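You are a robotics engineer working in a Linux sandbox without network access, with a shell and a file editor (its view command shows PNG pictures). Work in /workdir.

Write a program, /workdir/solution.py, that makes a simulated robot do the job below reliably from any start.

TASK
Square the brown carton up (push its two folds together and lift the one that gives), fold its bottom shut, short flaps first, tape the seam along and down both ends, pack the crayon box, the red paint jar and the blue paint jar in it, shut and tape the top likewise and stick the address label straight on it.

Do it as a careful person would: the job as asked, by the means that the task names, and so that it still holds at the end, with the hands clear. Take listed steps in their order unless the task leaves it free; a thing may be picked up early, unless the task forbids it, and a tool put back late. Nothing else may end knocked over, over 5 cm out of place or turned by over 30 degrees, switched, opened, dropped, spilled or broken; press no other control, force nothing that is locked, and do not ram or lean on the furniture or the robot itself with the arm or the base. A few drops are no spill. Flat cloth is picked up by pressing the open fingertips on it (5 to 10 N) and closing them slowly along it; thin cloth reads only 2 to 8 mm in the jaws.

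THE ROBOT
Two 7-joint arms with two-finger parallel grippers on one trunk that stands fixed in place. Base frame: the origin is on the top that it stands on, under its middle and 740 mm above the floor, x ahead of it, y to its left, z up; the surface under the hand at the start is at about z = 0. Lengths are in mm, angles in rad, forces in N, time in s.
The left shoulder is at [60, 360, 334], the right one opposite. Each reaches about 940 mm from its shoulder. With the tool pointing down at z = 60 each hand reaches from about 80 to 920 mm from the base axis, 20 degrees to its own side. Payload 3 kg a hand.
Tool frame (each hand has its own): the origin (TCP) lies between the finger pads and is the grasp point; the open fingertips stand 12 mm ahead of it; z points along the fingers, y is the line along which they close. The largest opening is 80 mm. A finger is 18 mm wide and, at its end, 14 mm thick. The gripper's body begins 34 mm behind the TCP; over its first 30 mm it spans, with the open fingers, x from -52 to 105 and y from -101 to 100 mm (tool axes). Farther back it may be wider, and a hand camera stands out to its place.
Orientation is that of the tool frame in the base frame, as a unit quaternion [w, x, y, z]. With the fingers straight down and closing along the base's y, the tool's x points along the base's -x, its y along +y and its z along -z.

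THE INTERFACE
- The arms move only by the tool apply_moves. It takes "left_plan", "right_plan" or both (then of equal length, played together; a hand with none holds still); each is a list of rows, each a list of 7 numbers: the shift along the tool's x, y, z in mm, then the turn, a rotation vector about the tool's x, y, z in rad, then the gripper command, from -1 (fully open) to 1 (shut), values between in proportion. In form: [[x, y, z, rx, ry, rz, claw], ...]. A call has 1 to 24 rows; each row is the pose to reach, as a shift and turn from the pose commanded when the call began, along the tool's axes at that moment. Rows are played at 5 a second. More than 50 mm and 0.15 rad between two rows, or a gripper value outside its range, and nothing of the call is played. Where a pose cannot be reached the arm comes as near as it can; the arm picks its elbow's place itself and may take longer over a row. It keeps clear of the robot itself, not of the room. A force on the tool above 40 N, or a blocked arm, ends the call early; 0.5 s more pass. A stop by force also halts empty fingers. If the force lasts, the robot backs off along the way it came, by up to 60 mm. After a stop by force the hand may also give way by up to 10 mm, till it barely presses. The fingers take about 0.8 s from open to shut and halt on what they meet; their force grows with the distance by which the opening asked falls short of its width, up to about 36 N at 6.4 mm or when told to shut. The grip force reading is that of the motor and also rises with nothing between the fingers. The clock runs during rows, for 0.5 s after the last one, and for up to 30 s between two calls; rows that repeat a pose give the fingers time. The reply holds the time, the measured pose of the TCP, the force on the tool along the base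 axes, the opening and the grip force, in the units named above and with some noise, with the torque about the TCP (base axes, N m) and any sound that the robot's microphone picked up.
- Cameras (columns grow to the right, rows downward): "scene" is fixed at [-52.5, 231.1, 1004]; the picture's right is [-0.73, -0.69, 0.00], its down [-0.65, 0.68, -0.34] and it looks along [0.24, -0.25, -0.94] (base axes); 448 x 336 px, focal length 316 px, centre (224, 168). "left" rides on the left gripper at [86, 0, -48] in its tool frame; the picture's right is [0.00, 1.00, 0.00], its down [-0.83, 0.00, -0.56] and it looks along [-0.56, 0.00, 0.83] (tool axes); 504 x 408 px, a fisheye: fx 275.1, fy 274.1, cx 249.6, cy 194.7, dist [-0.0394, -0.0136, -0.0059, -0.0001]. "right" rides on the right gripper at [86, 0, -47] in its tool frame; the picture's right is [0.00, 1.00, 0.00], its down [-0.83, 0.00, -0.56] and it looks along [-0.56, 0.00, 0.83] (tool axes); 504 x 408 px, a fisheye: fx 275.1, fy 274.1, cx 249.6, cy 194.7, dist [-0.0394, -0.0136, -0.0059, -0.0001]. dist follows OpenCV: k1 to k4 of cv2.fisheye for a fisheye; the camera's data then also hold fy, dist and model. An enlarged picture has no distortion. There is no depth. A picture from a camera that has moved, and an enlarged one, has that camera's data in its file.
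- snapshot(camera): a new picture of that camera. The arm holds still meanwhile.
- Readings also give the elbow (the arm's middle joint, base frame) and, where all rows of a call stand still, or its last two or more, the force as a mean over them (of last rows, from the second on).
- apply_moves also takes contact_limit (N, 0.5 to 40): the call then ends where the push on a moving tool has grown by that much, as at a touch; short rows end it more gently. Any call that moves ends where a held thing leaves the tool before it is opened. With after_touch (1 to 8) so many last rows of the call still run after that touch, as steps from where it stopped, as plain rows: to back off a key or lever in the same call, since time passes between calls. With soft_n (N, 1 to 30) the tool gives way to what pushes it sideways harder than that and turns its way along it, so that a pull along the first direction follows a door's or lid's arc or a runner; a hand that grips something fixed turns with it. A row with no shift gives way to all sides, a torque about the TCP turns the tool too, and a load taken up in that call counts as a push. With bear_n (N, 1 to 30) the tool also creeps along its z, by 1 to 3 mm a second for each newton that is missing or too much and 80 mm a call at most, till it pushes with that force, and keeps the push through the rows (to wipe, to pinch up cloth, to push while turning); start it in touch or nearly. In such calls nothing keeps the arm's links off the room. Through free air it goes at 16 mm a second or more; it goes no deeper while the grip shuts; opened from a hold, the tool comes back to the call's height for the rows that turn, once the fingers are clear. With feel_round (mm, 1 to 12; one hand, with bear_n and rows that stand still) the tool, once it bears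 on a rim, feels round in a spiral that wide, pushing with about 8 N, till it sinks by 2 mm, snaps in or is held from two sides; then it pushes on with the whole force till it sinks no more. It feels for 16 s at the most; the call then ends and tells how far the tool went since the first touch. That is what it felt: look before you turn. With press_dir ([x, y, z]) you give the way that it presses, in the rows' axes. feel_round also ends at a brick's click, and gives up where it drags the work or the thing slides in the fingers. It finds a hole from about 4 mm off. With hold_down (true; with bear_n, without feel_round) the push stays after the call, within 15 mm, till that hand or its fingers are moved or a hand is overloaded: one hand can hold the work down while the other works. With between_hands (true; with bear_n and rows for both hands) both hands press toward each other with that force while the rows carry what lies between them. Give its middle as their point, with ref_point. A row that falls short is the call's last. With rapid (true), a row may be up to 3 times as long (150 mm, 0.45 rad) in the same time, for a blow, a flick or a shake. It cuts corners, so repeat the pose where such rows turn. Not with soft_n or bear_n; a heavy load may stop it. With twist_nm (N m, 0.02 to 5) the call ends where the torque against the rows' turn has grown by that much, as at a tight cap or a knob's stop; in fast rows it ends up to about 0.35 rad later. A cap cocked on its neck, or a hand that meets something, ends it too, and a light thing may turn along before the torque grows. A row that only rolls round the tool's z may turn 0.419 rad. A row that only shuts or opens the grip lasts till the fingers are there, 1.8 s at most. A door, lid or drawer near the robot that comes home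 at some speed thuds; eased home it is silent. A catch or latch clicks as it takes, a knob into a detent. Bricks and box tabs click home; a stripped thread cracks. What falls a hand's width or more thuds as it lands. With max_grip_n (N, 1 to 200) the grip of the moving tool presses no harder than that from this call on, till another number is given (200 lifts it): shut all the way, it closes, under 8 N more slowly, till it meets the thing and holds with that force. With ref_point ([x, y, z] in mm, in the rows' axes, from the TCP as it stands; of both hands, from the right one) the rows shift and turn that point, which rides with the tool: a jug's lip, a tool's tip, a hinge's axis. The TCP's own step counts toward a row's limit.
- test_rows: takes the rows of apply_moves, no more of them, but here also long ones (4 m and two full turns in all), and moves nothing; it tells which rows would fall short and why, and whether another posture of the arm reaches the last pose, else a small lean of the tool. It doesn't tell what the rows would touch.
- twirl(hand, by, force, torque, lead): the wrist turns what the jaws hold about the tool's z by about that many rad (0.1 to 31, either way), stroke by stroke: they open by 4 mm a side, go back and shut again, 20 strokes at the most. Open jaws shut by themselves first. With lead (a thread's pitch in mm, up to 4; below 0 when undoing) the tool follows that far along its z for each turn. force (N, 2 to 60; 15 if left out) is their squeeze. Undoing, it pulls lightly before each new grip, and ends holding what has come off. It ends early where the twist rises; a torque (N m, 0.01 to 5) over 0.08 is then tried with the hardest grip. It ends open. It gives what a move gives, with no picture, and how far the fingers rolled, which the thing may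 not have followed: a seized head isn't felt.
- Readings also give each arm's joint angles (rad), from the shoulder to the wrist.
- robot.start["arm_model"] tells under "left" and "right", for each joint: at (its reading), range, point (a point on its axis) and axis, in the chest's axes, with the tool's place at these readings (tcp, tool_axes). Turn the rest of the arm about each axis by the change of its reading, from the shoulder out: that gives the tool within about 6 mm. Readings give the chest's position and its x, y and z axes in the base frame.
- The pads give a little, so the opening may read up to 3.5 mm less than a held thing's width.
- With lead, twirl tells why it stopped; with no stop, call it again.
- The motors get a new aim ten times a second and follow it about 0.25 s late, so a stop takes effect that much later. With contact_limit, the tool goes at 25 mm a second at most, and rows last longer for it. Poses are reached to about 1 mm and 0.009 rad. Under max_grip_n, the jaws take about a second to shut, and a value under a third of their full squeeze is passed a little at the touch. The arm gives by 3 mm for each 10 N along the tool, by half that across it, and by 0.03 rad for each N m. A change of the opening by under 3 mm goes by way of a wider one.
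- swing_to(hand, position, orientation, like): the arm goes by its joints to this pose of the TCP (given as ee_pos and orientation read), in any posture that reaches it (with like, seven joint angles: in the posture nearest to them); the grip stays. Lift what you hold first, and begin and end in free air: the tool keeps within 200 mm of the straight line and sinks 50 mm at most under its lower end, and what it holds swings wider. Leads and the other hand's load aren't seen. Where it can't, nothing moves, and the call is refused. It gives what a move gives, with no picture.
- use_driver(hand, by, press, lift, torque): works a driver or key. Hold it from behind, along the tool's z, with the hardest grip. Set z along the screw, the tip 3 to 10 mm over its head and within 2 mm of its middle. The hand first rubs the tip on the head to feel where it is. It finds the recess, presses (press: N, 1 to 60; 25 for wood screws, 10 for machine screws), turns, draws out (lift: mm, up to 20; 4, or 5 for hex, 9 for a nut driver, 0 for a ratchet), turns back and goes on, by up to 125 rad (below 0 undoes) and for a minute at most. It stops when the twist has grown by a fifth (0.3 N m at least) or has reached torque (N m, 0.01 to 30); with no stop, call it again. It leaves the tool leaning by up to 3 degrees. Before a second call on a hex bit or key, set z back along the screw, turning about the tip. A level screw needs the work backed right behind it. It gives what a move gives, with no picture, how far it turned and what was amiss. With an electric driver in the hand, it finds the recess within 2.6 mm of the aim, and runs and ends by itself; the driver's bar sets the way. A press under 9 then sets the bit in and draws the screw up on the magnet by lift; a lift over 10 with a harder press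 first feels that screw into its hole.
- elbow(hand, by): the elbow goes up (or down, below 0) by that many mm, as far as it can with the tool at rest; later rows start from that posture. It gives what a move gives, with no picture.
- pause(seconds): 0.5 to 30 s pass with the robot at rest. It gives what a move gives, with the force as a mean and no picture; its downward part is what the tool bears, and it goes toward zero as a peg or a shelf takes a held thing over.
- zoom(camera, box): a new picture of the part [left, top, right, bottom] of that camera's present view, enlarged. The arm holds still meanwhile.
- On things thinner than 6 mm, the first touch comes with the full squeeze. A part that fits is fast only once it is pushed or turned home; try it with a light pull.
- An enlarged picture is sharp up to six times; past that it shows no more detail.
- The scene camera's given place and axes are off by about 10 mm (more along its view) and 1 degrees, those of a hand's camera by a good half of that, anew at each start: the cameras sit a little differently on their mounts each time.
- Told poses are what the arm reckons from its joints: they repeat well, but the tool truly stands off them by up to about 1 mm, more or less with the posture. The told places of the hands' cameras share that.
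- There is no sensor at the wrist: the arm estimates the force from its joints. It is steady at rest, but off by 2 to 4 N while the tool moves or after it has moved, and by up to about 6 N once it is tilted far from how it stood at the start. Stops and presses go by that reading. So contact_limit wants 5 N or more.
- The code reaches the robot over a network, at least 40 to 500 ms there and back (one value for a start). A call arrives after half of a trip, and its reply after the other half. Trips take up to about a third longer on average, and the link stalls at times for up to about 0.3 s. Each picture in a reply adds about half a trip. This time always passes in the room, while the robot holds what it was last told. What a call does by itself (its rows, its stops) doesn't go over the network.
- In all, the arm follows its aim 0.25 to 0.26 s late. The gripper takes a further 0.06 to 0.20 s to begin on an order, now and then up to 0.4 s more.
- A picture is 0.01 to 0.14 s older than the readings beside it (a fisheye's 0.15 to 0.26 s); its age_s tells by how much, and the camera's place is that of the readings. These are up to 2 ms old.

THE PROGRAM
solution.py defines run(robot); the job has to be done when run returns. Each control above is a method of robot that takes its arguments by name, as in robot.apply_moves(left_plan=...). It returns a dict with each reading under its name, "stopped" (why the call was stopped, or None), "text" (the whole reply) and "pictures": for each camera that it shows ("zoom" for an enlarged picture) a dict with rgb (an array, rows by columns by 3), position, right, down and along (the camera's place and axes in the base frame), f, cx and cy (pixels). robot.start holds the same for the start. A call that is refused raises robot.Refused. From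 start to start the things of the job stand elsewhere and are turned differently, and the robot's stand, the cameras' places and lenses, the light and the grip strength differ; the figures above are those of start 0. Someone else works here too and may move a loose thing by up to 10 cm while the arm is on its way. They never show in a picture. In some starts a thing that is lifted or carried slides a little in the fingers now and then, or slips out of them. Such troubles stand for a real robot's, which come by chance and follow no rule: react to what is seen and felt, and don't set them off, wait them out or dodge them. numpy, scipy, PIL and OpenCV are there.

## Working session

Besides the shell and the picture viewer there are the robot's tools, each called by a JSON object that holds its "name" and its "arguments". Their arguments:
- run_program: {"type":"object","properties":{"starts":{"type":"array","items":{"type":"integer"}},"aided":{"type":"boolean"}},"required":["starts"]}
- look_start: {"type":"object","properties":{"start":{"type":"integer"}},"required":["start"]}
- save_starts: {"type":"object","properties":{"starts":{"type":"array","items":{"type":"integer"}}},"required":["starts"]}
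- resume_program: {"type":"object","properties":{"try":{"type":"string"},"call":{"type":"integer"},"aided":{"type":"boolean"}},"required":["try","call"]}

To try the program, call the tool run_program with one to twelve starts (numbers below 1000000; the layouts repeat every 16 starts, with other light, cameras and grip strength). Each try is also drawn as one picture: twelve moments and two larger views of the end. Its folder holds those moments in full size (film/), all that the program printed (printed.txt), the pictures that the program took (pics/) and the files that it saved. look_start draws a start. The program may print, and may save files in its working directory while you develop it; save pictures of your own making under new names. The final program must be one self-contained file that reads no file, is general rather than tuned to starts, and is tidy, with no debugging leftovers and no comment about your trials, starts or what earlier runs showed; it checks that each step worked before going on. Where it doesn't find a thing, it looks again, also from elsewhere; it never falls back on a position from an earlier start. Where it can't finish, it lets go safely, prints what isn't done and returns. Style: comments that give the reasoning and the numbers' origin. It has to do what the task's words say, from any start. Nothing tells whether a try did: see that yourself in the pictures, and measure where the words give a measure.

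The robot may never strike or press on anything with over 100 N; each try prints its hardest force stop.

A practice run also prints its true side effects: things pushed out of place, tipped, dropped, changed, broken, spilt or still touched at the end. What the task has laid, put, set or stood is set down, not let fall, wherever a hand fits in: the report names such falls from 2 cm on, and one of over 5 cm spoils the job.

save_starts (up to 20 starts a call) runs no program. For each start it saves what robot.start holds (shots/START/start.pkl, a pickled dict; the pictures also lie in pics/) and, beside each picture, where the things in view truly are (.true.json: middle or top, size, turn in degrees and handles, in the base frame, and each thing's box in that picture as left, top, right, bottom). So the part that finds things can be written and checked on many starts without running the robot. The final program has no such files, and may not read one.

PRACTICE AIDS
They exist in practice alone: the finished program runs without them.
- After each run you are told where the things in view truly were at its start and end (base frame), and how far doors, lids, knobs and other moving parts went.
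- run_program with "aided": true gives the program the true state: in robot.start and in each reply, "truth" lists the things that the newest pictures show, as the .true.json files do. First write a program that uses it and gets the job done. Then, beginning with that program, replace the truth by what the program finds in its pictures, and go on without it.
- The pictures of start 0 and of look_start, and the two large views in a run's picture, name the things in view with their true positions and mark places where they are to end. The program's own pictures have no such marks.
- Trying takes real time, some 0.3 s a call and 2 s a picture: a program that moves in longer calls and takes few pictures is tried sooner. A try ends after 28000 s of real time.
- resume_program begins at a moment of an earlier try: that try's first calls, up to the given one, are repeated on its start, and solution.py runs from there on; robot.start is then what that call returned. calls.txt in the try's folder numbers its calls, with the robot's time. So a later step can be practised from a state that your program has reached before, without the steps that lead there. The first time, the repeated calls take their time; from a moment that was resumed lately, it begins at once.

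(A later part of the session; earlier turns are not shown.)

```bash
cd /workdir && ls && wc -l src/*.py && cat src/a_geom.py src/b_kin.py
```

```text
a.py
build.py
cam.py
last.sh
lib.py
mock.py
mont.py
pics
runs
s1.py
s10.py
s11.py
s2.py
s3.py
s4.py
s5.py
s6.py
s7.py
s8.py
s9.py
shots
solution.py
src
src_probe
start0
t
tr.py
v
vw.py
ws.py
  223 src/a_geom.py
   91 src/b_kin.py
   20 src/base0.py
  331 src/c_motion.py
  192 src/d_view.py
   38 src/dev.py
   81 src/e_things.py
  105 src/f_eyes.py
  275 src/g_carton.py
 1356 total
import collections
import copy
import itertools

import cv2
import numpy as np
from scipy.linalg import eigvalsh
from scipy.optimize import least_squares
from scipy.spatial.transform import Rotation

X, Y, Z = np.eye(3)
DEG = np.pi / 180
OTHER = {"left": "right", "right": "left"}


class Failed(Exception):
    """A step that could not be done; its text says which and why."""


class Slipped(Failed):
    """What a hand held has left its fingers."""


# ------------------------------------------------------------------ geometry
# Poses are 4x4 matrices in the base frame, lengths mm, angles rad.

def vec(*v):
    return np.array(v, float)


def unit(v):
    v = np.asarray(v, float)
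    return v / np.linalg.norm(v, axis=-1, keepdims=True)


def norm(v):
    return np.linalg.norm(v, axis=-1)


def wrap(a, period=2 * np.pi):
    return (a + period / 2) % period - period / 2


def turn(axis, angle):
    return Rotation.from_rotvec(np.asarray(axis, float) * angle).as_matrix()


def rotvec(R):
    return Rotation.from_matrix(R).as_rotvec()


def pose(p=(0, 0, 0), R=None):
    T = np.eye(4)
    T[:3, 3] = p
    if R is not None:
        T[:3, :3] = R
    return T


def flat_pose(x, y, yaw, z=0.0):
    return pose((x, y, z), turn(Z, yaw))


def yaw_of(T):
    return np.arctan2(T[1, 0], T[0, 0])


def inv(T):
    return pose(-T[:3, :3].T @ T[:3, 3], T[:3, :3].T)


def at(T, p):
    """The point(s) p of frame T, in the base frame."""
    return np.asarray(p, float) @ T[:3, :3].T + T[:3, 3]


def moved(T, d):
    return pose(T[:3, 3] + d, T[:3, :3])


def about(point, axis, angle):
    """The rigid turn about a line."""
    R = turn(axis, angle)
    return pose(point - R @ point, R)


def axes(z, x=None, y=None):
    """Right-handed axes with this z, and x (or y) as near to the given one as it can be."""
    z = unit(z)
    if x is None:
        x = np.cross(y, z)
    y = unit(np.cross(z, x))
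    return np.column_stack([np.cross(y, z), y, z])


def placed(R, local, world):
    """The pose with axes R whose point `local` lies at `world`."""
    return pose(np.asarray(world, float) - R @ np.asarray(local, float), R)


def between(A, B, s):
    w = rotvec(B[:3, :3] @ A[:3, :3].T)
    return pose(A[:3, 3] + s * (B[:3, 3] - A[:3, 3]), turn(w, s) @ A[:3, :3])


def gap(A, B):
    """Distance and angle between two poses."""
    return norm(A[:3, 3] - B[:3, 3]), norm(rotvec(A[:3, :3].T @ B[:3, :3]))


def steps_between(A, B, mm, rad):
    d, a = gap(A, B)
    return max(1, int(np.ceil(max(d / mm, a / rad) - 1e-6)))


def densify(poses, mm, rad):
    out = [poses[0]]
    for A, B in zip(poses, poses[1:]):
        n = steps_between(A, B, mm, rad)
        out += [between(A, B, k / n) for k in range(1, n + 1)]
    return out


# Each shape tells its distance from points, and how far rays go before they enter it.

def first_hit(near, far):
    """Where rays enter the overlap of the spans (last axis) in which they are inside a shape."""
    near, far = near.max(-1), far.min(-1)
    return np.where((near < far) & (near > 0), near, np.inf)


class Block:
    """A box, given by its bounds in frame T."""

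    def __init__(self, low, high, T=np.eye(4)):
        low, high = vec(*low), vec(*high)
        self.R, self.centre, self.half = T[:3, :3], at(T, (low + high) / 2), (high - low) / 2

    def distance(self, p):
        d = np.abs((p - self.centre) @ self.R) - self.half
        return norm(np.maximum(d, 0)) + np.minimum(d.max(-1), 0)

    def entry(self, origin, rays):
        way = rays @ self.R + 1e-12
        middle, half = (self.centre - origin) @ self.R / way, self.half / np.abs(way)
        return first_hit(middle - half, middle + half)

    def edges(self, spacing):
        """Points along the edges, each with its edge's direction."""
        for axis, a, b in itertools.product(range(3), (-1, 1), (-1, 1)):
            n = int(2 * self.half[axis] / spacing)
            for k in range(n):
                corner = np.roll([(2 * k + 1) / n - 1, a, b], axis) * self.half
                yield self.centre + self.R @ corner, self.R[:, axis]


class Post:
    """An upright cylinder."""

    def __init__(self, xy, radius, foot, top):
        self.xy, self.radius = vec(*xy[:2]), radius
        self.middle, self.half = (top + foot) / 2, (top - foot) / 2

    def distance(self, p):
        d = np.stack([norm(p[..., :2] - self.xy) - self.radius,
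                      np.abs(p[..., 2] - self.middle) - self.half], -1)
        return norm(np.maximum(d, 0)) + np.minimum(d.max(-1), 0)

    def entry(self, origin, rays):
        to_axis, level, steep = self.xy - origin[:2], norm(rays[..., :2]) + 1e-12, rays[..., 2] + 1e-12
        nearest = rays[..., :2] @ to_axis / level
        chord = np.sqrt(np.maximum(self.radius ** 2 - to_axis @ to_axis + nearest ** 2, 0))
        middle = np.stack([nearest / level, (self.middle - origin[2]) / steep], -1)
        half = np.stack([chord / level, self.half / np.abs(steep)], -1)
        return first_hit(middle - half, middle + half)

    def edges(self, spacing):
        for end, a in itertools.product((-1, 1), np.arange(0, 2 * np.pi, spacing / self.radius)):
            out = vec(np.cos(a), np.sin(a), 0)
            yield vec(*self.xy, self.middle + end * self.half) + self.radius * out, np.cross(Z, out)


class Balls:
    """A set of spheres, as which an arm is drawn."""

    def __init__(self, centres, radii):
        self.centres, self.radii = centres, radii

    def distance(self, p):
        d2 = (p ** 2).sum(-1)[..., None] - 2 * p @ self.centres.T + (self.centres ** 2).sum(-1)
        return (np.sqrt(np.maximum(d2, 0)) - self.radii).min(-1)

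    def entry(self, origin, rays):
        nearest = rays @ (self.centres - origin).T
        chord = np.sqrt(np.maximum(self.radii ** 2 - norm(self.centres - origin) ** 2 + nearest ** 2, 0))
        return first_hit((nearest - chord)[..., None], (nearest + chord)[..., None]).min(-1)


class Thing:
    """Shapes that stand together at the pose T (None while it is unknown). The thing is found
    by the outline of its `marked` shapes, which have its tint; the `plain` ones only take room."""

    def __init__(self, name, tint, marked, plain=(), T=None):
        self.name, self.tint, self.marked, self.plain, self.T = name, tint, list(marked), list(plain), T

    def distance(self, p):
        own = at(inv(self.T), p)
        return np.min([shape.distance(own) for shape in self.marked + self.plain], 0)

    def entry(self, origin, rays, shapes=None):
        origin, rays = at(inv(self.T), origin), rays @ self.T[:3, :3]
        shapes = self.marked + self.plain if shapes is None else shapes
        return np.min([shape.entry(origin, rays) for shape in shapes], 0, initial=np.inf)

    def edges(self, spacing):
        points, ways = zip(*[edge for shape in self.marked for edge in shape.edges(spacing)])
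        return at(self.T, points), ways @ self.T[:3, :3].T

    def middle(self):
        points = self.edges(15)[0]
        return (points.min(0) + points.max(0)) / 2


# ------------------------------------------------------------------ the arm's shape and joints

def hand_balls():
    """The gripper without its fingers as spheres (x, y, z, r) in the tool frame. The outer
    bounds are the stated ones; the parts within them were measured in pictures of the hand."""
    body = [(0, y, z, 21) for y in np.linspace(-81, 81, 9) for z in (-54, -78)]
    corners = [(x, y, -42, 9) for x in (-9, 9) for y in (-93, 93)]
    back_box = [(-37, y, z, 17) for y in (-6, 6) for z in (-58, -74)]
    camera = [(89, 0, -52, 19), (66, 0, -66, 10), (46, 0, -76, 12)]
    flange = [(0, 0, -92, 34), (0, 0, -135, 48)]
    plug_and_grip = [(0, y, -120, 24) for y in (-68, 68)]
    return np.array(body + corners + back_box + camera + flange + plug_and_grip, float)


class Chain:
    """One arm's kinematics from robot.start["arm_model"]; works on many postures at once."""

    def __init__(self, model, chest):
        self.q0 = vec(*model["at"])
        self.low, self.high = np.array(model["range"]).T
        self.point = at(chest, model["point"])
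        self.axis = unit(np.array(model["axis"]) @ chest[:3, :3].T)
        tool_axes = Rotation.from_matrix(np.array(model["tool_axes"]).T).as_matrix()
        self.tool = chest @ pose(model["tcp"], tool_axes)
        self.cross = np.array([np.cross(a, np.eye(3)).T for a in self.axis])
        self.shoulder = self.point[1]
        # Links as spheres: tubes of 60 mm radius, joint housings 65 mm to either side. The arms
        # mirror each other: the forearm's thin half runs on the side toward the other arm.
        p, a = self.point, self.axis
        upper, fore = unit(p[2] - p[1]), a[4] * np.sign(a[4] @ (p[4] - p[3]))
        back = -self.tool[:3, 2]
        at_elbow, at_wrist = -np.sign(self.shoulder[1]) * a[[3, 5]]
        balls = [(0, p[1] + s * a[1], 64) for s in (-65, 0, 65)]
        balls += [(0, p[1] - s * Z, 62) for s in (80, 150)]
        balls += [(1, p[1] + s * upper, 60) for s in (110, 170, 225)]
        balls += [(2, (p[2] + p[3]) / 2 - 40 * upper + 35 * at_elbow, 60)]
        balls += [(2, p[3] + s * at_elbow, 58) for s in (-55, 0, 55)]
        balls += [(3, (p[3] + p[4]) / 2 - 152 * fore - 35 * at_elbow, 60)]
        balls += [(4, p[4] - s * fore, 58) for s in (300, 250, 200)]
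        balls += [(4, p[4] - s * fore + d * at_wrist, r) for s, d, r in ((140, 55, 42), (75, 80, 40), (0, 80, 54))]
        balls += [(5, p[4] + 10 * at_wrist, 56)]
        balls += [(5, p[6] + s * back, 48) for s in (70, 110, 145)]
        self.link = np.array([b[0] for b in balls])
        self.centre = np.array([b[1] for b in balls])
        self.radius = np.array([b[2] for b in balls], float)

    def links(self, Q):
        """Turn (n,7,3,3) and shift (n,7,3) of each link from the model's posture."""
        d = np.atleast_2d(Q) - self.q0
        s, c = np.sin(d)[..., None, None], np.cos(d)[..., None, None]
        own = np.eye(3) + s * self.cross + (1 - c) * (self.cross @ self.cross)
        shift = self.point - (own @ self.point[..., None])[..., 0]
        R, t = own.copy(), shift.copy()
        for j in range(1, 7):
            R[:, j] = R[:, j - 1] @ own[:, j]
            t[:, j] = t[:, j - 1] + (R[:, j - 1] @ shift[:, j, :, None])[..., 0]
        return R, t

    def tools(self, R, t):
        return R[:, 6] @ self.tool[:3, :3], R[:, 6] @ self.tool[:3, 3] + t[:, 6]

    def tool_pose(self, q):
        Rt, pt = self.tools(*self.links(q))
        return pose(pt[0], Rt[0])

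    def solve(self, Q, T, rounds):
        """Least joint change from each posture in Q to the pose T; also the error left, in mm
        (a radian counts as 300 mm)."""
        Q = np.atleast_2d(Q).copy()
        for k in range(rounds + 1):
            R, t = self.links(Q)
            Rt, pt = self.tools(R, t)
            e = np.hstack([T[:3, 3] - pt, 300 * rotvec(T[:3, :3] @ Rt.transpose(0, 2, 1))])
            if k == rounds or np.abs(e).max() < 0.05:
                return Q, norm(e)
            a = (R @ self.axis[..., None])[..., 0]
            p = (R @ self.point[..., None])[..., 0] + t
            J = np.concatenate([np.cross(a, pt[:, None] - p), 300 * a], -1)
            step = (J @ np.linalg.solve(J.transpose(0, 2, 1) @ J + 25 * np.eye(6), e[..., None]))[..., 0]
            step *= np.minimum(1, 0.5 / (np.abs(step).max(1, keepdims=True) + 1e-9))
            Q = np.clip(Q + step, self.low, self.high)

    def balls(self, Q, on_tool):
        """Centres (n,m,3) and radii of the links' spheres, followed by those on the tool."""
        R, t = self.links(Q)
        Rt, pt = self.tools(R, t)
        arm = (R[:, self.link] @ self.centre[..., None])[..., 0] + t[:, self.link]
        hand = on_tool[:, :3] @ Rt.transpose(0, 2, 1) + pt[:, None]
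        return np.concatenate([arm, hand], 1), np.concatenate([self.radius, on_tool[:, 3]])
```

```bash
cd /workdir && cat src/c_motion.py src/d_view.py
```

```text
HAND_BALLS = hand_balls()
NO_LOAD = np.zeros((0, 4))
TIP = 12.4      # from the TCP to the fingertips
Way = collections.namedtuple("Way", "merit margin track number")


class Arm:
    """What is known of one arm: its latest readings and the pose and opening last ordered."""

    def __init__(self, name, start):
        chest = pose(start["chest position"], np.array(start["chest axes"]).T)
        self.name, self.chain = name, Chain(start["arm_model"][name], chest)
        self.read(start)
        self.aim, self.opening = self.T.copy(), min(self.width, 80.0)
        self.load = NO_LOAD             # what it holds, as spheres in the tool frame

    def read(self, reply):
        def get(key):
            return np.array(reply[f"{self.name}_{key}"], float)
        self.T = pose(get("ee_pos"), Rotation.from_quat(np.roll(get("orientation"), -1)).as_matrix())
        self.q, self.force, self.moment = get("joint angles"), get("ft_force"), get("moment")
        self.width = float(get("grip_width"))

    def on_tool(self, opening=None, fingers=True, load=None):
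        """Spheres that ride on the tool. A finger is 14 mm thick at its end and 26 at its root."""
        half = (self.opening if opening is None else opening) / 2
        tips = [(0, s * (half + y), z, r) for s in (-1, 1)
                for y, z, r in ((7, 3, 10), (10, -12, 11), (17, -27, 13))]
        return np.vstack([HAND_BALLS] + [tips] * fingers + [self.load if load is None else load])

    def as_obstacle(self, track=None):
        """The room that the arm takes now, or all along a track of postures."""
        centres, radii = self.chain.balls(self.q if track is None else track, self.on_tool(self.width))
        return Balls(centres.reshape(-1, 3), np.tile(radii, len(centres)))


def poses_of(path):
    return [step[0] if isinstance(step, tuple) else step for step in path]


class Motion:
    """Moves both arms among the known obstacles."""

    def __init__(self, robot):
        self.robot = robot
        self.arm = {hand: Arm(hand, robot.start) for hand in OTHER}
        self.heard = []
        self.random = np.random.default_rng(0)
        self.things = []
        # Where the arms may not go: the wall behind the table, the wall to its right, the shelf
        # over it, and the unseen room above and behind the robot.
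        far = 3000
        self.room = [Block((722, -far, 0), (far, far, far)), Block((-far, -far, 0), (far, -1070, far)),
                     Block((450, -far, 712), (far, far, far)), Block((-far, -far, 980), (far, far, far)),
                     Block((-far, -far, 0), (-400, far, far))]
        # The robot's own fixed parts: the camera mast (it leans back by 1 in 4), its foot and
        # bracket, and the arms' feet.
        heights = np.arange(100, 1150, 35.0)
        mast = np.column_stack([np.maximum(25 - heights / 4, -165), 0 * heights, heights])
        self.frame = [Balls(mast, np.where(heights > 850, 100.0, 24.0)), Post((0, 0), 50, 0, 90),
                      Block((-150, -32, 75), (72, 32, 112))]
        for arm in self.arm.values():
            foot = arm.chain.shoulder * (1, 1, 0)
            self.frame += [Post(foot, 74, 0, 140), Block((-155, -95, 0), (-35, 95, 90), pose(foot))]

    # -------------------------------------------------------------- planning

    def clearance(self, hand, Q, skip=(), extra=(), other=True, **tool):
        """Least distance (mm) of each posture from the table, the robot and the things."""
        arm = self.arm[hand]
        P, r = arm.chain.balls(Q, arm.on_tool(**tool))
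        near_shoulder, beyond_elbow = 8, 17     # counts of Chain's spheres, from the foot out
        own = norm(P[:, beyond_elbow:, None] - P[:, None, :near_shoulder])
        least = (own - r[beyond_elbow:, None] - r[:near_shoulder]).min((1, 2))
        P, r = P[:, near_shoulder - 2:], r[near_shoulder - 2:]
        shapes = self.frame + self.room + list(extra) + [self.arm[OTHER[hand]].as_obstacle()] * other
        shapes += [thing for thing in self.things if thing not in skip]
        free = P[..., 2]
        for shape in shapes:
            free = np.minimum(free, shape.distance(P))
        return np.minimum(least, (free - r).min(1))

    def postures(self, hand, path, seeds=None, **how):
        """Ways for the arm to follow a path of tool poses, best first: their joint tracks
        (n, steps, 7), margins and merits. A margin is the least clearance in mm, and no more
        than 100 mm for each radian left to a joint's stop."""
        arm = self.arm[hand]
        chain = arm.chain
        if seeds is None:
            seeds = np.vstack([arm.q, chain.q0, self.random.uniform(chain.low, chain.high, (70, 7))])
        Q, error = chain.solve(seeds, path[0], 40)
        tracks = Q[error < 0.5, None]
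        for T in densify(path, 30, 0.15)[1:]:
            if len(tracks):
                Q, error = chain.solve(tracks[:, -1], T, 5)
                smooth = (error < 0.5) & (np.abs(Q - tracks[:, -1]).max(1) < 0.55)
                tracks = np.concatenate([tracks, Q[:, None]], 1)[smooth]
        if not len(tracks):
            return tracks, np.zeros(0), np.zeros(0)
        free = self.clearance(hand, tracks.reshape(-1, 7), **how).reshape(tracks.shape[:2])
        play = np.minimum(tracks - chain.low, chain.high - tracks).min((1, 2))
        margin = np.minimum(free.min(1), 100 * play)
        merit = (np.minimum(margin, 25) + 15 * np.minimum(play, 0.5)
                 - 2 * norm(tracks[:, 0] - arm.q) - 2 * np.abs(tracks[:, :, 2]).mean(1))
        order = np.argsort(-merit)
        return tracks[order], margin[order], merit[order]

    def swept(self, hand, path):
        """The room that the arm will take when it follows a path from where it is."""
        arm = self.arm[hand]
        track = [arm.q]
        for T in densify([arm.aim] + path, 40, 0.2)[1:]:
            track.append(arm.chain.solve(track[-1], T, 8)[0][0])
        return arm.as_obstacle(np.array(track))

    def route(self, hand, goal):
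        """Postures from the present one to the goal with free straight ways between them: directly,
        else with the tool raised at both ends, else by two random trees grown toward each other."""
        arm = self.arm[hand]
        ends = np.array([arm.q, goal])
        at_ends = self.clearance(hand, ends)

        def reach(a, b):
            """How much of the way from a to b is free: by 25 mm, or less close to a tight end."""
            s = np.linspace(0, 1, 2 + int(np.abs(b - a).max() / 0.04))
            Q = a + s[:, None] * (b - a)
            needed = np.minimum(25, (at_ends - 2 + 15 * norm(Q[:, None] - ends)).min(1))
            blocked = np.flatnonzero(self.clearance(hand, Q) < needed)
            return s[max(blocked[0] - 2, 0)] if len(blocked) else 1.0

        def grow(tree, target, stride):
            branch = min(tree, key=lambda b: norm(b[-1] - target))
            step = (target - branch[-1]) * min(1, stride / (norm(target - branch[-1]) + 1e-9))
            part = reach(branch[-1], branch[-1] + step)
            if part > 0:
                tree.append(branch + [branch[-1] + part * step])
            return part

        def raised(q, height):
            T = arm.chain.tool_pose(q)
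            for z in np.arange(T[2, 3], height, 40):
                q = arm.chain.solve(q, moved(T, Z * (z + 40 - T[2, 3])), 6)[0][0]
            return np.clip(q, arm.chain.low + 0.15, arm.chain.high - 0.15)

        def shortened(way):
            for _ in range(4):
                way = [a + s * (b - a) for a, b in zip(way, way[1:]) for s in (0, 0.5)] + way[-1:]
                short, i = [way[0]], 0
                while i < len(way) - 1:
                    i = next(j for j in range(len(way) - 1, i, -1) if j == i + 1 or reach(way[i], way[j]) == 1)
                    short.append(way[i])
                way = short[::-1]
            return way

        if reach(*ends) == 1:
            return list(ends)
        for height in (200, 280, 360, 440):
            way = [ends[0], raised(ends[0], height), raised(ends[1], height), ends[1]]
            if all(reach(a, b) == 1 for a, b in zip(way, way[1:])):
                return shortened(way)
        trees = [[[ends[0]]], [[ends[1]]]]
        for k in range(1500):
            mine, theirs = trees[k % 2], trees[1 - k % 2]
            middle = ends[0] + self.random.uniform() * (ends[1] - ends[0])
            sample = middle + self.random.normal(0, min(0.3 + k / 200, 1.5), 7)
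            sample = np.clip(sample, arm.chain.low + 0.1, arm.chain.high - 0.1)
            if grow(mine, sample, 0.9) > 0 and grow(theirs, mine[-1][-1], np.inf) == 1:
                return shortened(trees[0][-1] + trees[1][-1][-2::-1])
        return None

    # -------------------------------------------------------------- moving

    def note(self, reply):
        """Take in a reply; gives why the robot stopped, or None."""
        self.clock = reply["t"]  #DEV
        for arm in self.arm.values():
            arm.read(reply)
        for line in reply["text"].splitlines():
            if line.startswith("heard:"):
                self.heard += line[6:].replace(",", " ").split()
        return reply["stopped"]

    def check_hold(self, stopped):
        if stopped and "left the tool" in stopped:
            raise Slipped("a thing slipped out of the fingers")

    def swing(self, hand, q, T=None):
        """Go to a posture by the joints, in pieces short enough that swing_to takes them straight."""
        arm = self.arm[hand]
        first = arm.q
        n = max(1, int(np.ceil(np.abs((q - first) * (1, 1, 1, 1, 0.7, 0.7, 0.3)).max() / 0.7)))
        for k in range(1, n + 1):
            like = first + (q - first) * k / n
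            goal = T if k == n and T is not None else arm.chain.tool_pose(like)
            turned = np.roll(Rotation.from_matrix(goal[:3, :3]).as_quat(), 1)
            try:
                stopped = self.note(self.robot.swing_to(hand=hand, position=goal[:3, 3].tolist(),
                                                        orientation=turned.tolist(), like=like.tolist()))
            except self.robot.Refused as why:
                log("refused", hand, like, why)  #DEV
                return False
            arm.aim = arm.T.copy() if stopped else goal
            log("swing", hand, arm.T[:3, 3], "q", arm.q, "off", np.abs(arm.q - like).max(), stopped, level=1 if stopped or np.abs(arm.q - like).max() > 0.15 else 2)  #DEV
            self.check_hold(stopped)
            if stopped or np.abs(arm.q - like).max() > 0.35:
                return False
        return True

    def go_to(self, hand, q, T=None):
        """Go to a posture round the obstacles; tells whether the arm got there."""
        way = self.route(hand, q)
        return bool(way) and all(self.swing(hand, p) for p in way[1:-1]) and self.swing(hand, q, T)

    def choices(self, hand, paths, least=0.0, **how):
        """All ways to follow one of several paths that do the same work, best first."""
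        ways = [Way(merit, margin, track, number) for number, path in enumerate(paths)
                for track, margin, merit in zip(*self.postures(hand, poses_of(path), **how))]
        log("choices", hand, len(ways), [round(w.margin) for w in sorted(ways, key=lambda w: -w.merit)[:4]], level=2 if any(w.margin > least + 5 for w in ways) else 1)  #DEV
        return sorted((w for w in ways if w.margin > least), key=lambda w: -w.merit)

    def travel(self, hand, *paths, **how):
        """Bring the hand through free air to the first pose of one of the paths, in a posture
        from which the rest of it can be followed, and give that path's number."""
        for attempt in range(6):
            ways = self.choices(hand, paths, **how)
            if ways:
                way = ways[attempt // 2 * 3 % len(ways)]
                if self.go_to(hand, way.track[0], poses_of(paths[way.number])[0]):
                    return way.number
        raise Failed(f"the {hand} hand found no way to {np.round(poses_of(paths[0])[0][:3, 3])}")

    def apart(self, left, right):
        """Least distance between the arms while they run along two tracks in step."""
        balls = []
        for arm, track in zip(self.arm.values(), (left, right)):
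            steps = np.linspace(0, len(track) - 1, 9).round().astype(int)
            balls.append(arm.chain.balls(track[steps], arm.on_tool()))
        (A, a), (B, b) = balls
        return (norm(A[:, :, None] - B[:, None]) - a[:, None] - b).min()

    def travel_both(self, paths, **how):
        """Like travel, for work that the hands do together; `paths` holds each hand's choices."""
        for attempt in range(6):
            ways = [self.choices(hand, paths[hand], other=False, **how)[attempt // 3 * 2:][:10] for hand in OTHER]
            pairs = [(self.apart(a.track, b.track), a, b) for a, b in itertools.product(*ways)]
            pairs = [p for p in pairs if p[0] > 0]
            if not pairs:
                continue
            chosen = dict(zip(OTHER, max(pairs, key=lambda p: min(p[0], 30) + p[1].merit + p[2].merit)[1:]))
            # The hand whose place is the freer of the other arm goes first.
            room = {"left": self.apart(chosen["left"].track[:1], self.arm["right"].q[None]),
                    "right": self.apart(self.arm["left"].q[None], chosen["right"].track[:1])}
            order = sorted(OTHER, key=room.get, reverse=True)
            if room[order[0]] < 25:
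                self.park(order[1])
            if all(self.go_to(h, chosen[h].track[0], poses_of(paths[h][chosen[h].number])[0]) for h in order):
                return {hand: way.number for hand, way in chosen.items()}
        raise Failed("the hands found no way to their work")

    def park(self, hand):
        """Hold the hand high in front of its own shoulder, out of the other's way."""
        side = 1 if hand == "left" else -1
        self.travel(hand, [pose((400, 480 * side, 400), axes(-Z, x=-X))])

    def follow(self, speed=150.0, spin=0.7, dwell=0, left=None, right=None, **options):
        """Lead the tools along their paths, in step with each other, at `speed` mm/s and `spin`
        rad/s at most. A path holds poses, or pairs of a pose and the jaws' opening. Gives why
        the robot stopped, or None."""
        paths = {}
        for h, path in (("left", left), ("right", right)):
            if path is not None:
                paths[h] = [(self.arm[h].aim, self.arm[h].opening)]
                for step in path:
                    paths[h].append(step if isinstance(step, tuple) else (step, paths[h][-1][1]))
        rows = {h: [] for h in paths}
        for i in range(1, min(map(len, paths.values()))):
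            n = max(steps_between(p[i - 1][0], p[i][0], speed / 5, spin / 5) for p in paths.values())
            for h, p in paths.items():
                (A, a), (B, b) = p[i - 1], p[i]
                rows[h] += [(between(A, B, k / n), a + (b - a) * k / n) for k in range(1, n + 1)]
        rows = {h: r + r[-1:] * dwell for h, r in rows.items()}
        for first in range(0, min(map(len, rows.values())), 24):
            plans = {}
            for h in rows:
                arm = self.arm[h]
                steps = [(inv(arm.aim) @ T, opening) for T, opening in rows[h][first:first + 24]]
                plans[h + "_plan"] = [[*S[:3, 3].tolist(), *rotvec(S[:3, :3]).tolist(),
                                       float(np.clip(1 - opening / 40, -1, 1))] for S, opening in steps]
                arm.aim, arm.opening = rows[h][first + len(steps) - 1]
            stopped = self.note(self.robot.apply_moves(**plans, **options))
            for h in rows:
                arm = self.arm[h]
                log("rows", h, "t", self.clock, arm.T[:3, 3], "err", arm.T[:3, 3] - arm.aim[:3, 3], gap(arm.T, arm.aim)[1], "F", arm.force, "w", arm.width, "q", arm.q, stopped, level=1 if stopped else 2)  #DEV
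                off, askew = gap(arm.T, arm.aim)
                if not stopped and "bear_n" not in options and (off > 14 or askew > 0.12):
                    stopped = "the arm fell short"
                if stopped or "bear_n" in options:
                    arm.aim = arm.T.copy()
            if stopped:
                self.check_hold(stopped)
                return stopped
        return None

    def move(self, hand, *path, **options):
        """Follow a path with one hand; a stop is a failure."""
        self.move_both(**{hand: path}, **options)

    def move_both(self, **options):
        stopped = self.follow(**options)
        if stopped:
            raise Failed(f"a move was stopped ({stopped})")

    def shift(self, hand, d, **options):
        self.move(hand, moved(self.arm[hand].aim, d), **options)

    def touch(self, hand, d, speed=15):
        """Shift by d, but only till the tool meets something; tells whether it did."""
        return bool(self.follow(**{hand: [moved(self.arm[hand].aim, d)]}, speed=speed, contact_limit=5))

    def grip(self, hand, opening, **options):
        """Set the jaws' opening in mm; gives the opening that they came to."""
        arm = self.arm[hand]
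        if opening != arm.opening or options:
            arm.opening = float(opening)
            self.follow(**{hand: [arm.aim]}, **options)
        return arm.width

    def rest(self, seconds=0.5):
        self.note(self.robot.pause(seconds=seconds))


# ------------------------------------------------------------------ pictures

class View:
    """A picture with its camera. `fix` is the camera's true pose in its told frame, and `robot`
    holds the robot's shapes as they stood."""

    def __init__(self, picture, fix=np.eye(4), robot=()):
        self.rgb, self.robot = np.asarray(picture["rgb"], np.uint8), list(robot)
        told_axes = np.array([picture["right"], picture["down"], picture["along"]], float).T
        self.told = pose(picture["position"], Rotation.from_matrix(told_axes).as_matrix())
        self.T = self.told @ fix
        self.f = vec(picture["f"], picture.get("fy", picture["f"]))
        self.centre = vec(picture["cx"], picture["cy"]) - 0.5     # pixel n spans n to n + 1
        self.dist = picture["dist"] if picture.get("model") == "fisheye" else None

    def bend(self, angle):
        return angle * np.polyval([*self.dist[::-1], 1], angle ** 2)

    def pixel(self, p):
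        """Where points show; those behind the camera or outside the lens come out far off."""
        c = (np.asarray(p, float) - self.T[:3, 3]) @ self.T[:3, :3]
        out = norm(c[..., :2]) + 1e-9
        angle = np.arctan2(out, c[..., 2])
        radius = np.tan(angle) if self.dist is None else self.bend(angle)
        return c[..., :2] * (np.where(angle < 1.05, radius, 99) / out)[..., None] * self.f + self.centre

    def own_ray(self, uv):
        n = (np.asarray(uv, float) - self.centre) / self.f
        if self.dist is not None:
            angles = np.linspace(0, 1.3, 400)
            radius = norm(n)[..., None] + 1e-9
            n = n * np.tan(np.interp(radius, self.bend(angles), angles)) / radius
        return unit(np.concatenate([n, np.ones_like(n[..., :1])], -1))

    def sees(self, p, others=()):
        """Which points lie in the picture, hidden neither by the robot nor by the other things."""
        uv, eye = self.pixel(p), self.T[:3, 3]
        shown = ((uv > 2) & (uv < vec(*self.rgb.shape[1::-1]) - 3)).all(-1)
        for shape in self.robot + list(others):
            shown &= shape.entry(eye, unit(p - eye)) > norm(p - eye) - 3
        return shown

    def tinted(self, tint):
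        """How much each pixel has of a tint, in units of its contrast; 8 damps the dark's grain."""
        smooth = cv2.GaussianBlur(self.rgb.astype(np.float32), (0, 0), 0.7)
        return (np.log(smooth + 8) @ vec(*tint.weights) / tint.contrast).astype(np.float32)

    def colour(self, p, image=None):
        """The picture's values at a grid (rows, columns, 3) of points."""
        image = self.rgb if image is None else image
        return cv2.remap(image.astype(np.float32), self.pixel(p).astype(np.float32), None, cv2.INTER_LINEAR)


def grid(T, xs, ys):
    """Points of frame T's x-y plane, as (len(ys), len(xs), 3)."""
    x, y = np.meshgrid(xs, ys)
    return at(T, np.stack([x, y, 0 * x], -1))


def table_matches(a, b, points, shown_a, shown_b):
    """Marks on the table that two views share, as rays in each camera's own frame. Both views
    are redrawn as seen from above, where they differ by a small shift only."""
    def detail(view):
        grey = np.log(view.colour(points).mean(-1) + 10)
        return cv2.GaussianBlur(grey, (0, 0), 1.0) - cv2.GaussianBlur(grey, (0, 0), 6)

    half, reach = 11, 24        # a patch's half width, and the largest shift looked for, in cells
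    one, two = detail(a), detail(b)
    both = cv2.erode((shown_a & shown_b).astype(np.uint8), np.ones((35, 35)))
    inner = np.zeros_like(both)
    inner[half + reach:-half - reach, half + reach:-half - reach] = 1
    corners = cv2.goodFeaturesToTrack(one, 400, 1e-4, 10, mask=both * inner, blockSize=9)
    along, across = points[0, 1] - points[0, 0], points[1, 0] - points[0, 0]
    pairs = []
    for u, v in [] if corners is None else corners.reshape(-1, 2).astype(int):
        def around(image, r):
            return image[v - r:v + r + 1, u - r:u + r + 1]
        score = cv2.matchTemplate(around(two, half + reach), around(one, half), cv2.TM_CCOEFF_NORMED)
        j, i = np.unravel_index(score.argmax(), score.shape)
        if not (3 <= min(i, j) and max(i, j) <= 2 * reach - 3):
            continue
        rival = score.copy()
        rival[j - 3:j + 4, i - 3:i + 4] = 0
        if score[j, i] > max(0.75, rival.max() + 0.06):
            s = score[j - 1:j + 2, i - 1:i + 2]
            slope = vec(s[1, 2] - s[1, 0], s[2, 1] - s[0, 1]) / 2
            mixed = (s[2, 2] + s[0, 0] - s[0, 2] - s[2, 0]) / 4
            curve = [[s[1, 2] + s[1, 0] - 2 * s[1, 1], mixed], [mixed, s[2, 1] + s[0, 1] - 2 * s[1, 1]]]
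            du, dv = vec(i, j) - reach - np.clip(np.linalg.pinv(curve) @ slope, -1, 1)
            pairs.append((points[v, u], points[v, u] + du * along + dv * across))
    pairs = np.reshape(pairs, (-1, 2, 3))
    return a.own_ray(a.pixel(pairs[:, 0])), b.own_ray(b.pixel(pairs[:, 1]))


def mount_error(matches):
    """How a hand camera truly sits, from marks that must lie at one place in all its views.
    A mark's height only shifts it along the line between the two cameras, so that part of the
    mismatch is weighed apart: marks on the table give both parts, others just one."""
    def mismatch(x):
        fix, parts = pose(x[:3], turn(x[3:], DEG)), []
        for a, b, *rays in matches:
            places, slopes = [], []
            for view, own in zip((a, b), rays):
                T = view.told @ fix
                ray = own @ T[:3, :3].T
                slopes.append(ray[:, :2] / ray[:, 2:])
                places.append(T[:2, 3] - T[2, 3] * slopes[-1])
            d, way = places[0] - places[1], unit(slopes[0] - slopes[1])
            parts += [d[:, 0] * way[:, 1] - d[:, 1] * way[:, 0], (d * way).sum(1)]
        return np.concatenate(parts)

    x = np.zeros(6)
    spread = vec(5, 5, 5, 0.6, 0.6, 0.6)        # the stated size of the error, mm and degrees
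    for scale in (6, 3, 1.5, 0.8, 0.5, 0.5, 0.5):
        weight = 1 / scale / (1 + (mismatch(x) / scale) ** 2)
        x = least_squares(lambda y: np.r_[weight * mismatch(y), y / spread], x).x
    return pose(x[:3], turn(x[3:], DEG)), int((np.abs(mismatch(x)) < 0.7).sum())


class Outline:
    """The outline that a thing shows in a view: points on it, and the way out at each."""

    def __init__(self, thing, view, others):
        eye = view.T[:3, 3]
        size = np.ptp(thing.edges(15)[0], axis=0).max()
        points, ways = thing.edges(2 + size / 40)
        out = unit(np.cross(ways, points - eye))
        inner, outer, well_in, well_out = (
            thing.entry(eye, unit(points + s * out - eye), thing.marked) < np.inf for s in (-0.3, 0.3, -5, 5))
        out[outer] *= -1
        keep = (inner != outer) & ~np.where(outer, well_in, well_out)
        for p in (points - 2 * out, points + 2 * out):
            keep &= view.sees(p, others)
        keep &= thing.entry(eye, unit(points - eye), thing.plain) > norm(points - eye) - 3
        self.view, self.image = view, view.tinted(thing.tint)
        self.points, self.out = points[keep], out[keep]
        self.pixel_size = norm(self.points - eye)[:, None] / view.f[0]

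    def contrast(self, moves, depth):
        """For each rigid move (n,4,4) of the thing and each point: by how much the tint is
        stronger `depth` mm inside the outline than outside it."""
        side = self.out * np.maximum(depth, 1.5 * self.pixel_size)
        inside, outside = (p @ moves[:, :3, :3].transpose(0, 2, 1) + moves[:, None, :3, 3]
                           for p in (self.points - side, self.points + side))
        values = [cv2.remap(self.image, self.view.pixel(p).astype(np.float32), None, cv2.INTER_LINEAR,
                            borderValue=np.nan) for p in (inside, outside)]
        return np.nan_to_num(values[0] - values[1])


def fit(thing, views, others, reach, spin, plane=np.eye(3)):
    """Shift the thing by up to `reach` mm along the x and y of `plane`, and turn it by up to `spin`
    about its z, to where its outline fits the views best; the search goes from coarse to fine.
    Gives that pose and its support: the share of the outline that is seen there, counted in the
    direction where it is least, so that a long edge alone can't vouch for a thing."""
    thing = copy.copy(thing)

    def outlines():
        return [o for o in (Outline(thing, view, others) for view in views) if len(o.points)]

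    def moves(x):
        M = np.tile(np.eye(4), (len(x), 1, 1))
        M[:, :3, :3] = turn(plane[:, 2], x[:, 2:] / radius)
        M[:, :3, 3] = middle - M[:, :3, :3] @ middle + x[:, :2] @ plane[:, :2].T
        return M

    def scores(x, depth):
        return np.concatenate([sum(np.tanh(o.contrast(moves(x[k:k + 2000]), depth)).sum(1) for o in shown)
                               for k in range(0, len(x), 2000)])

    radius = norm(thing.edges(15)[0] - thing.middle()).mean()
    coarse = min(max(reach / 8, 2), radius / 5, 10)
    for step, last, span in ((coarse, 2, (reach, reach, spin * radius)), (1, 0.25, (4, 4, 4 * bool(spin)))):
        shown, middle = outlines(), thing.middle()
        if not shown:
            return thing.T, 0.0
        counts = np.ceil(vec(*span) / step).astype(int)
        x = step * np.array(list(itertools.product(*[range(-n, n + 1) for n in counts])))
        around = np.array(list(itertools.product(*[(-1, 0, 1) if n else (0,) for n in counts])))
        while step > last:
            x, step = x[np.argsort(-scores(x, step))[:30]], step / 2
            x = np.unique((x[:, None] + step * around).reshape(-1, 3).round(3), axis=0)
        thing.T = moves(x)[scores(x, step).argmax()] @ thing.T
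    shown, freedoms = outlines(), 3 if spin else 2
    seen, all_of_it = np.zeros((freedoms, freedoms)), 2 * np.eye(freedoms)  # 2 points' worth of doubt
    for o in shown:
        lever = np.cross(plane[:, 2], o.points - thing.middle()) / radius
        J = np.column_stack([o.out @ plane[:, :2], (o.out * lever).sum(1)])[:, :freedoms]
        found = o.contrast(np.eye(4)[None], 2.5)[0] > 0.5
        seen, all_of_it = seen + J[found].T @ J[found], all_of_it + J.T @ J
    return thing.T, eigvalsh(seen, all_of_it)[0]
```

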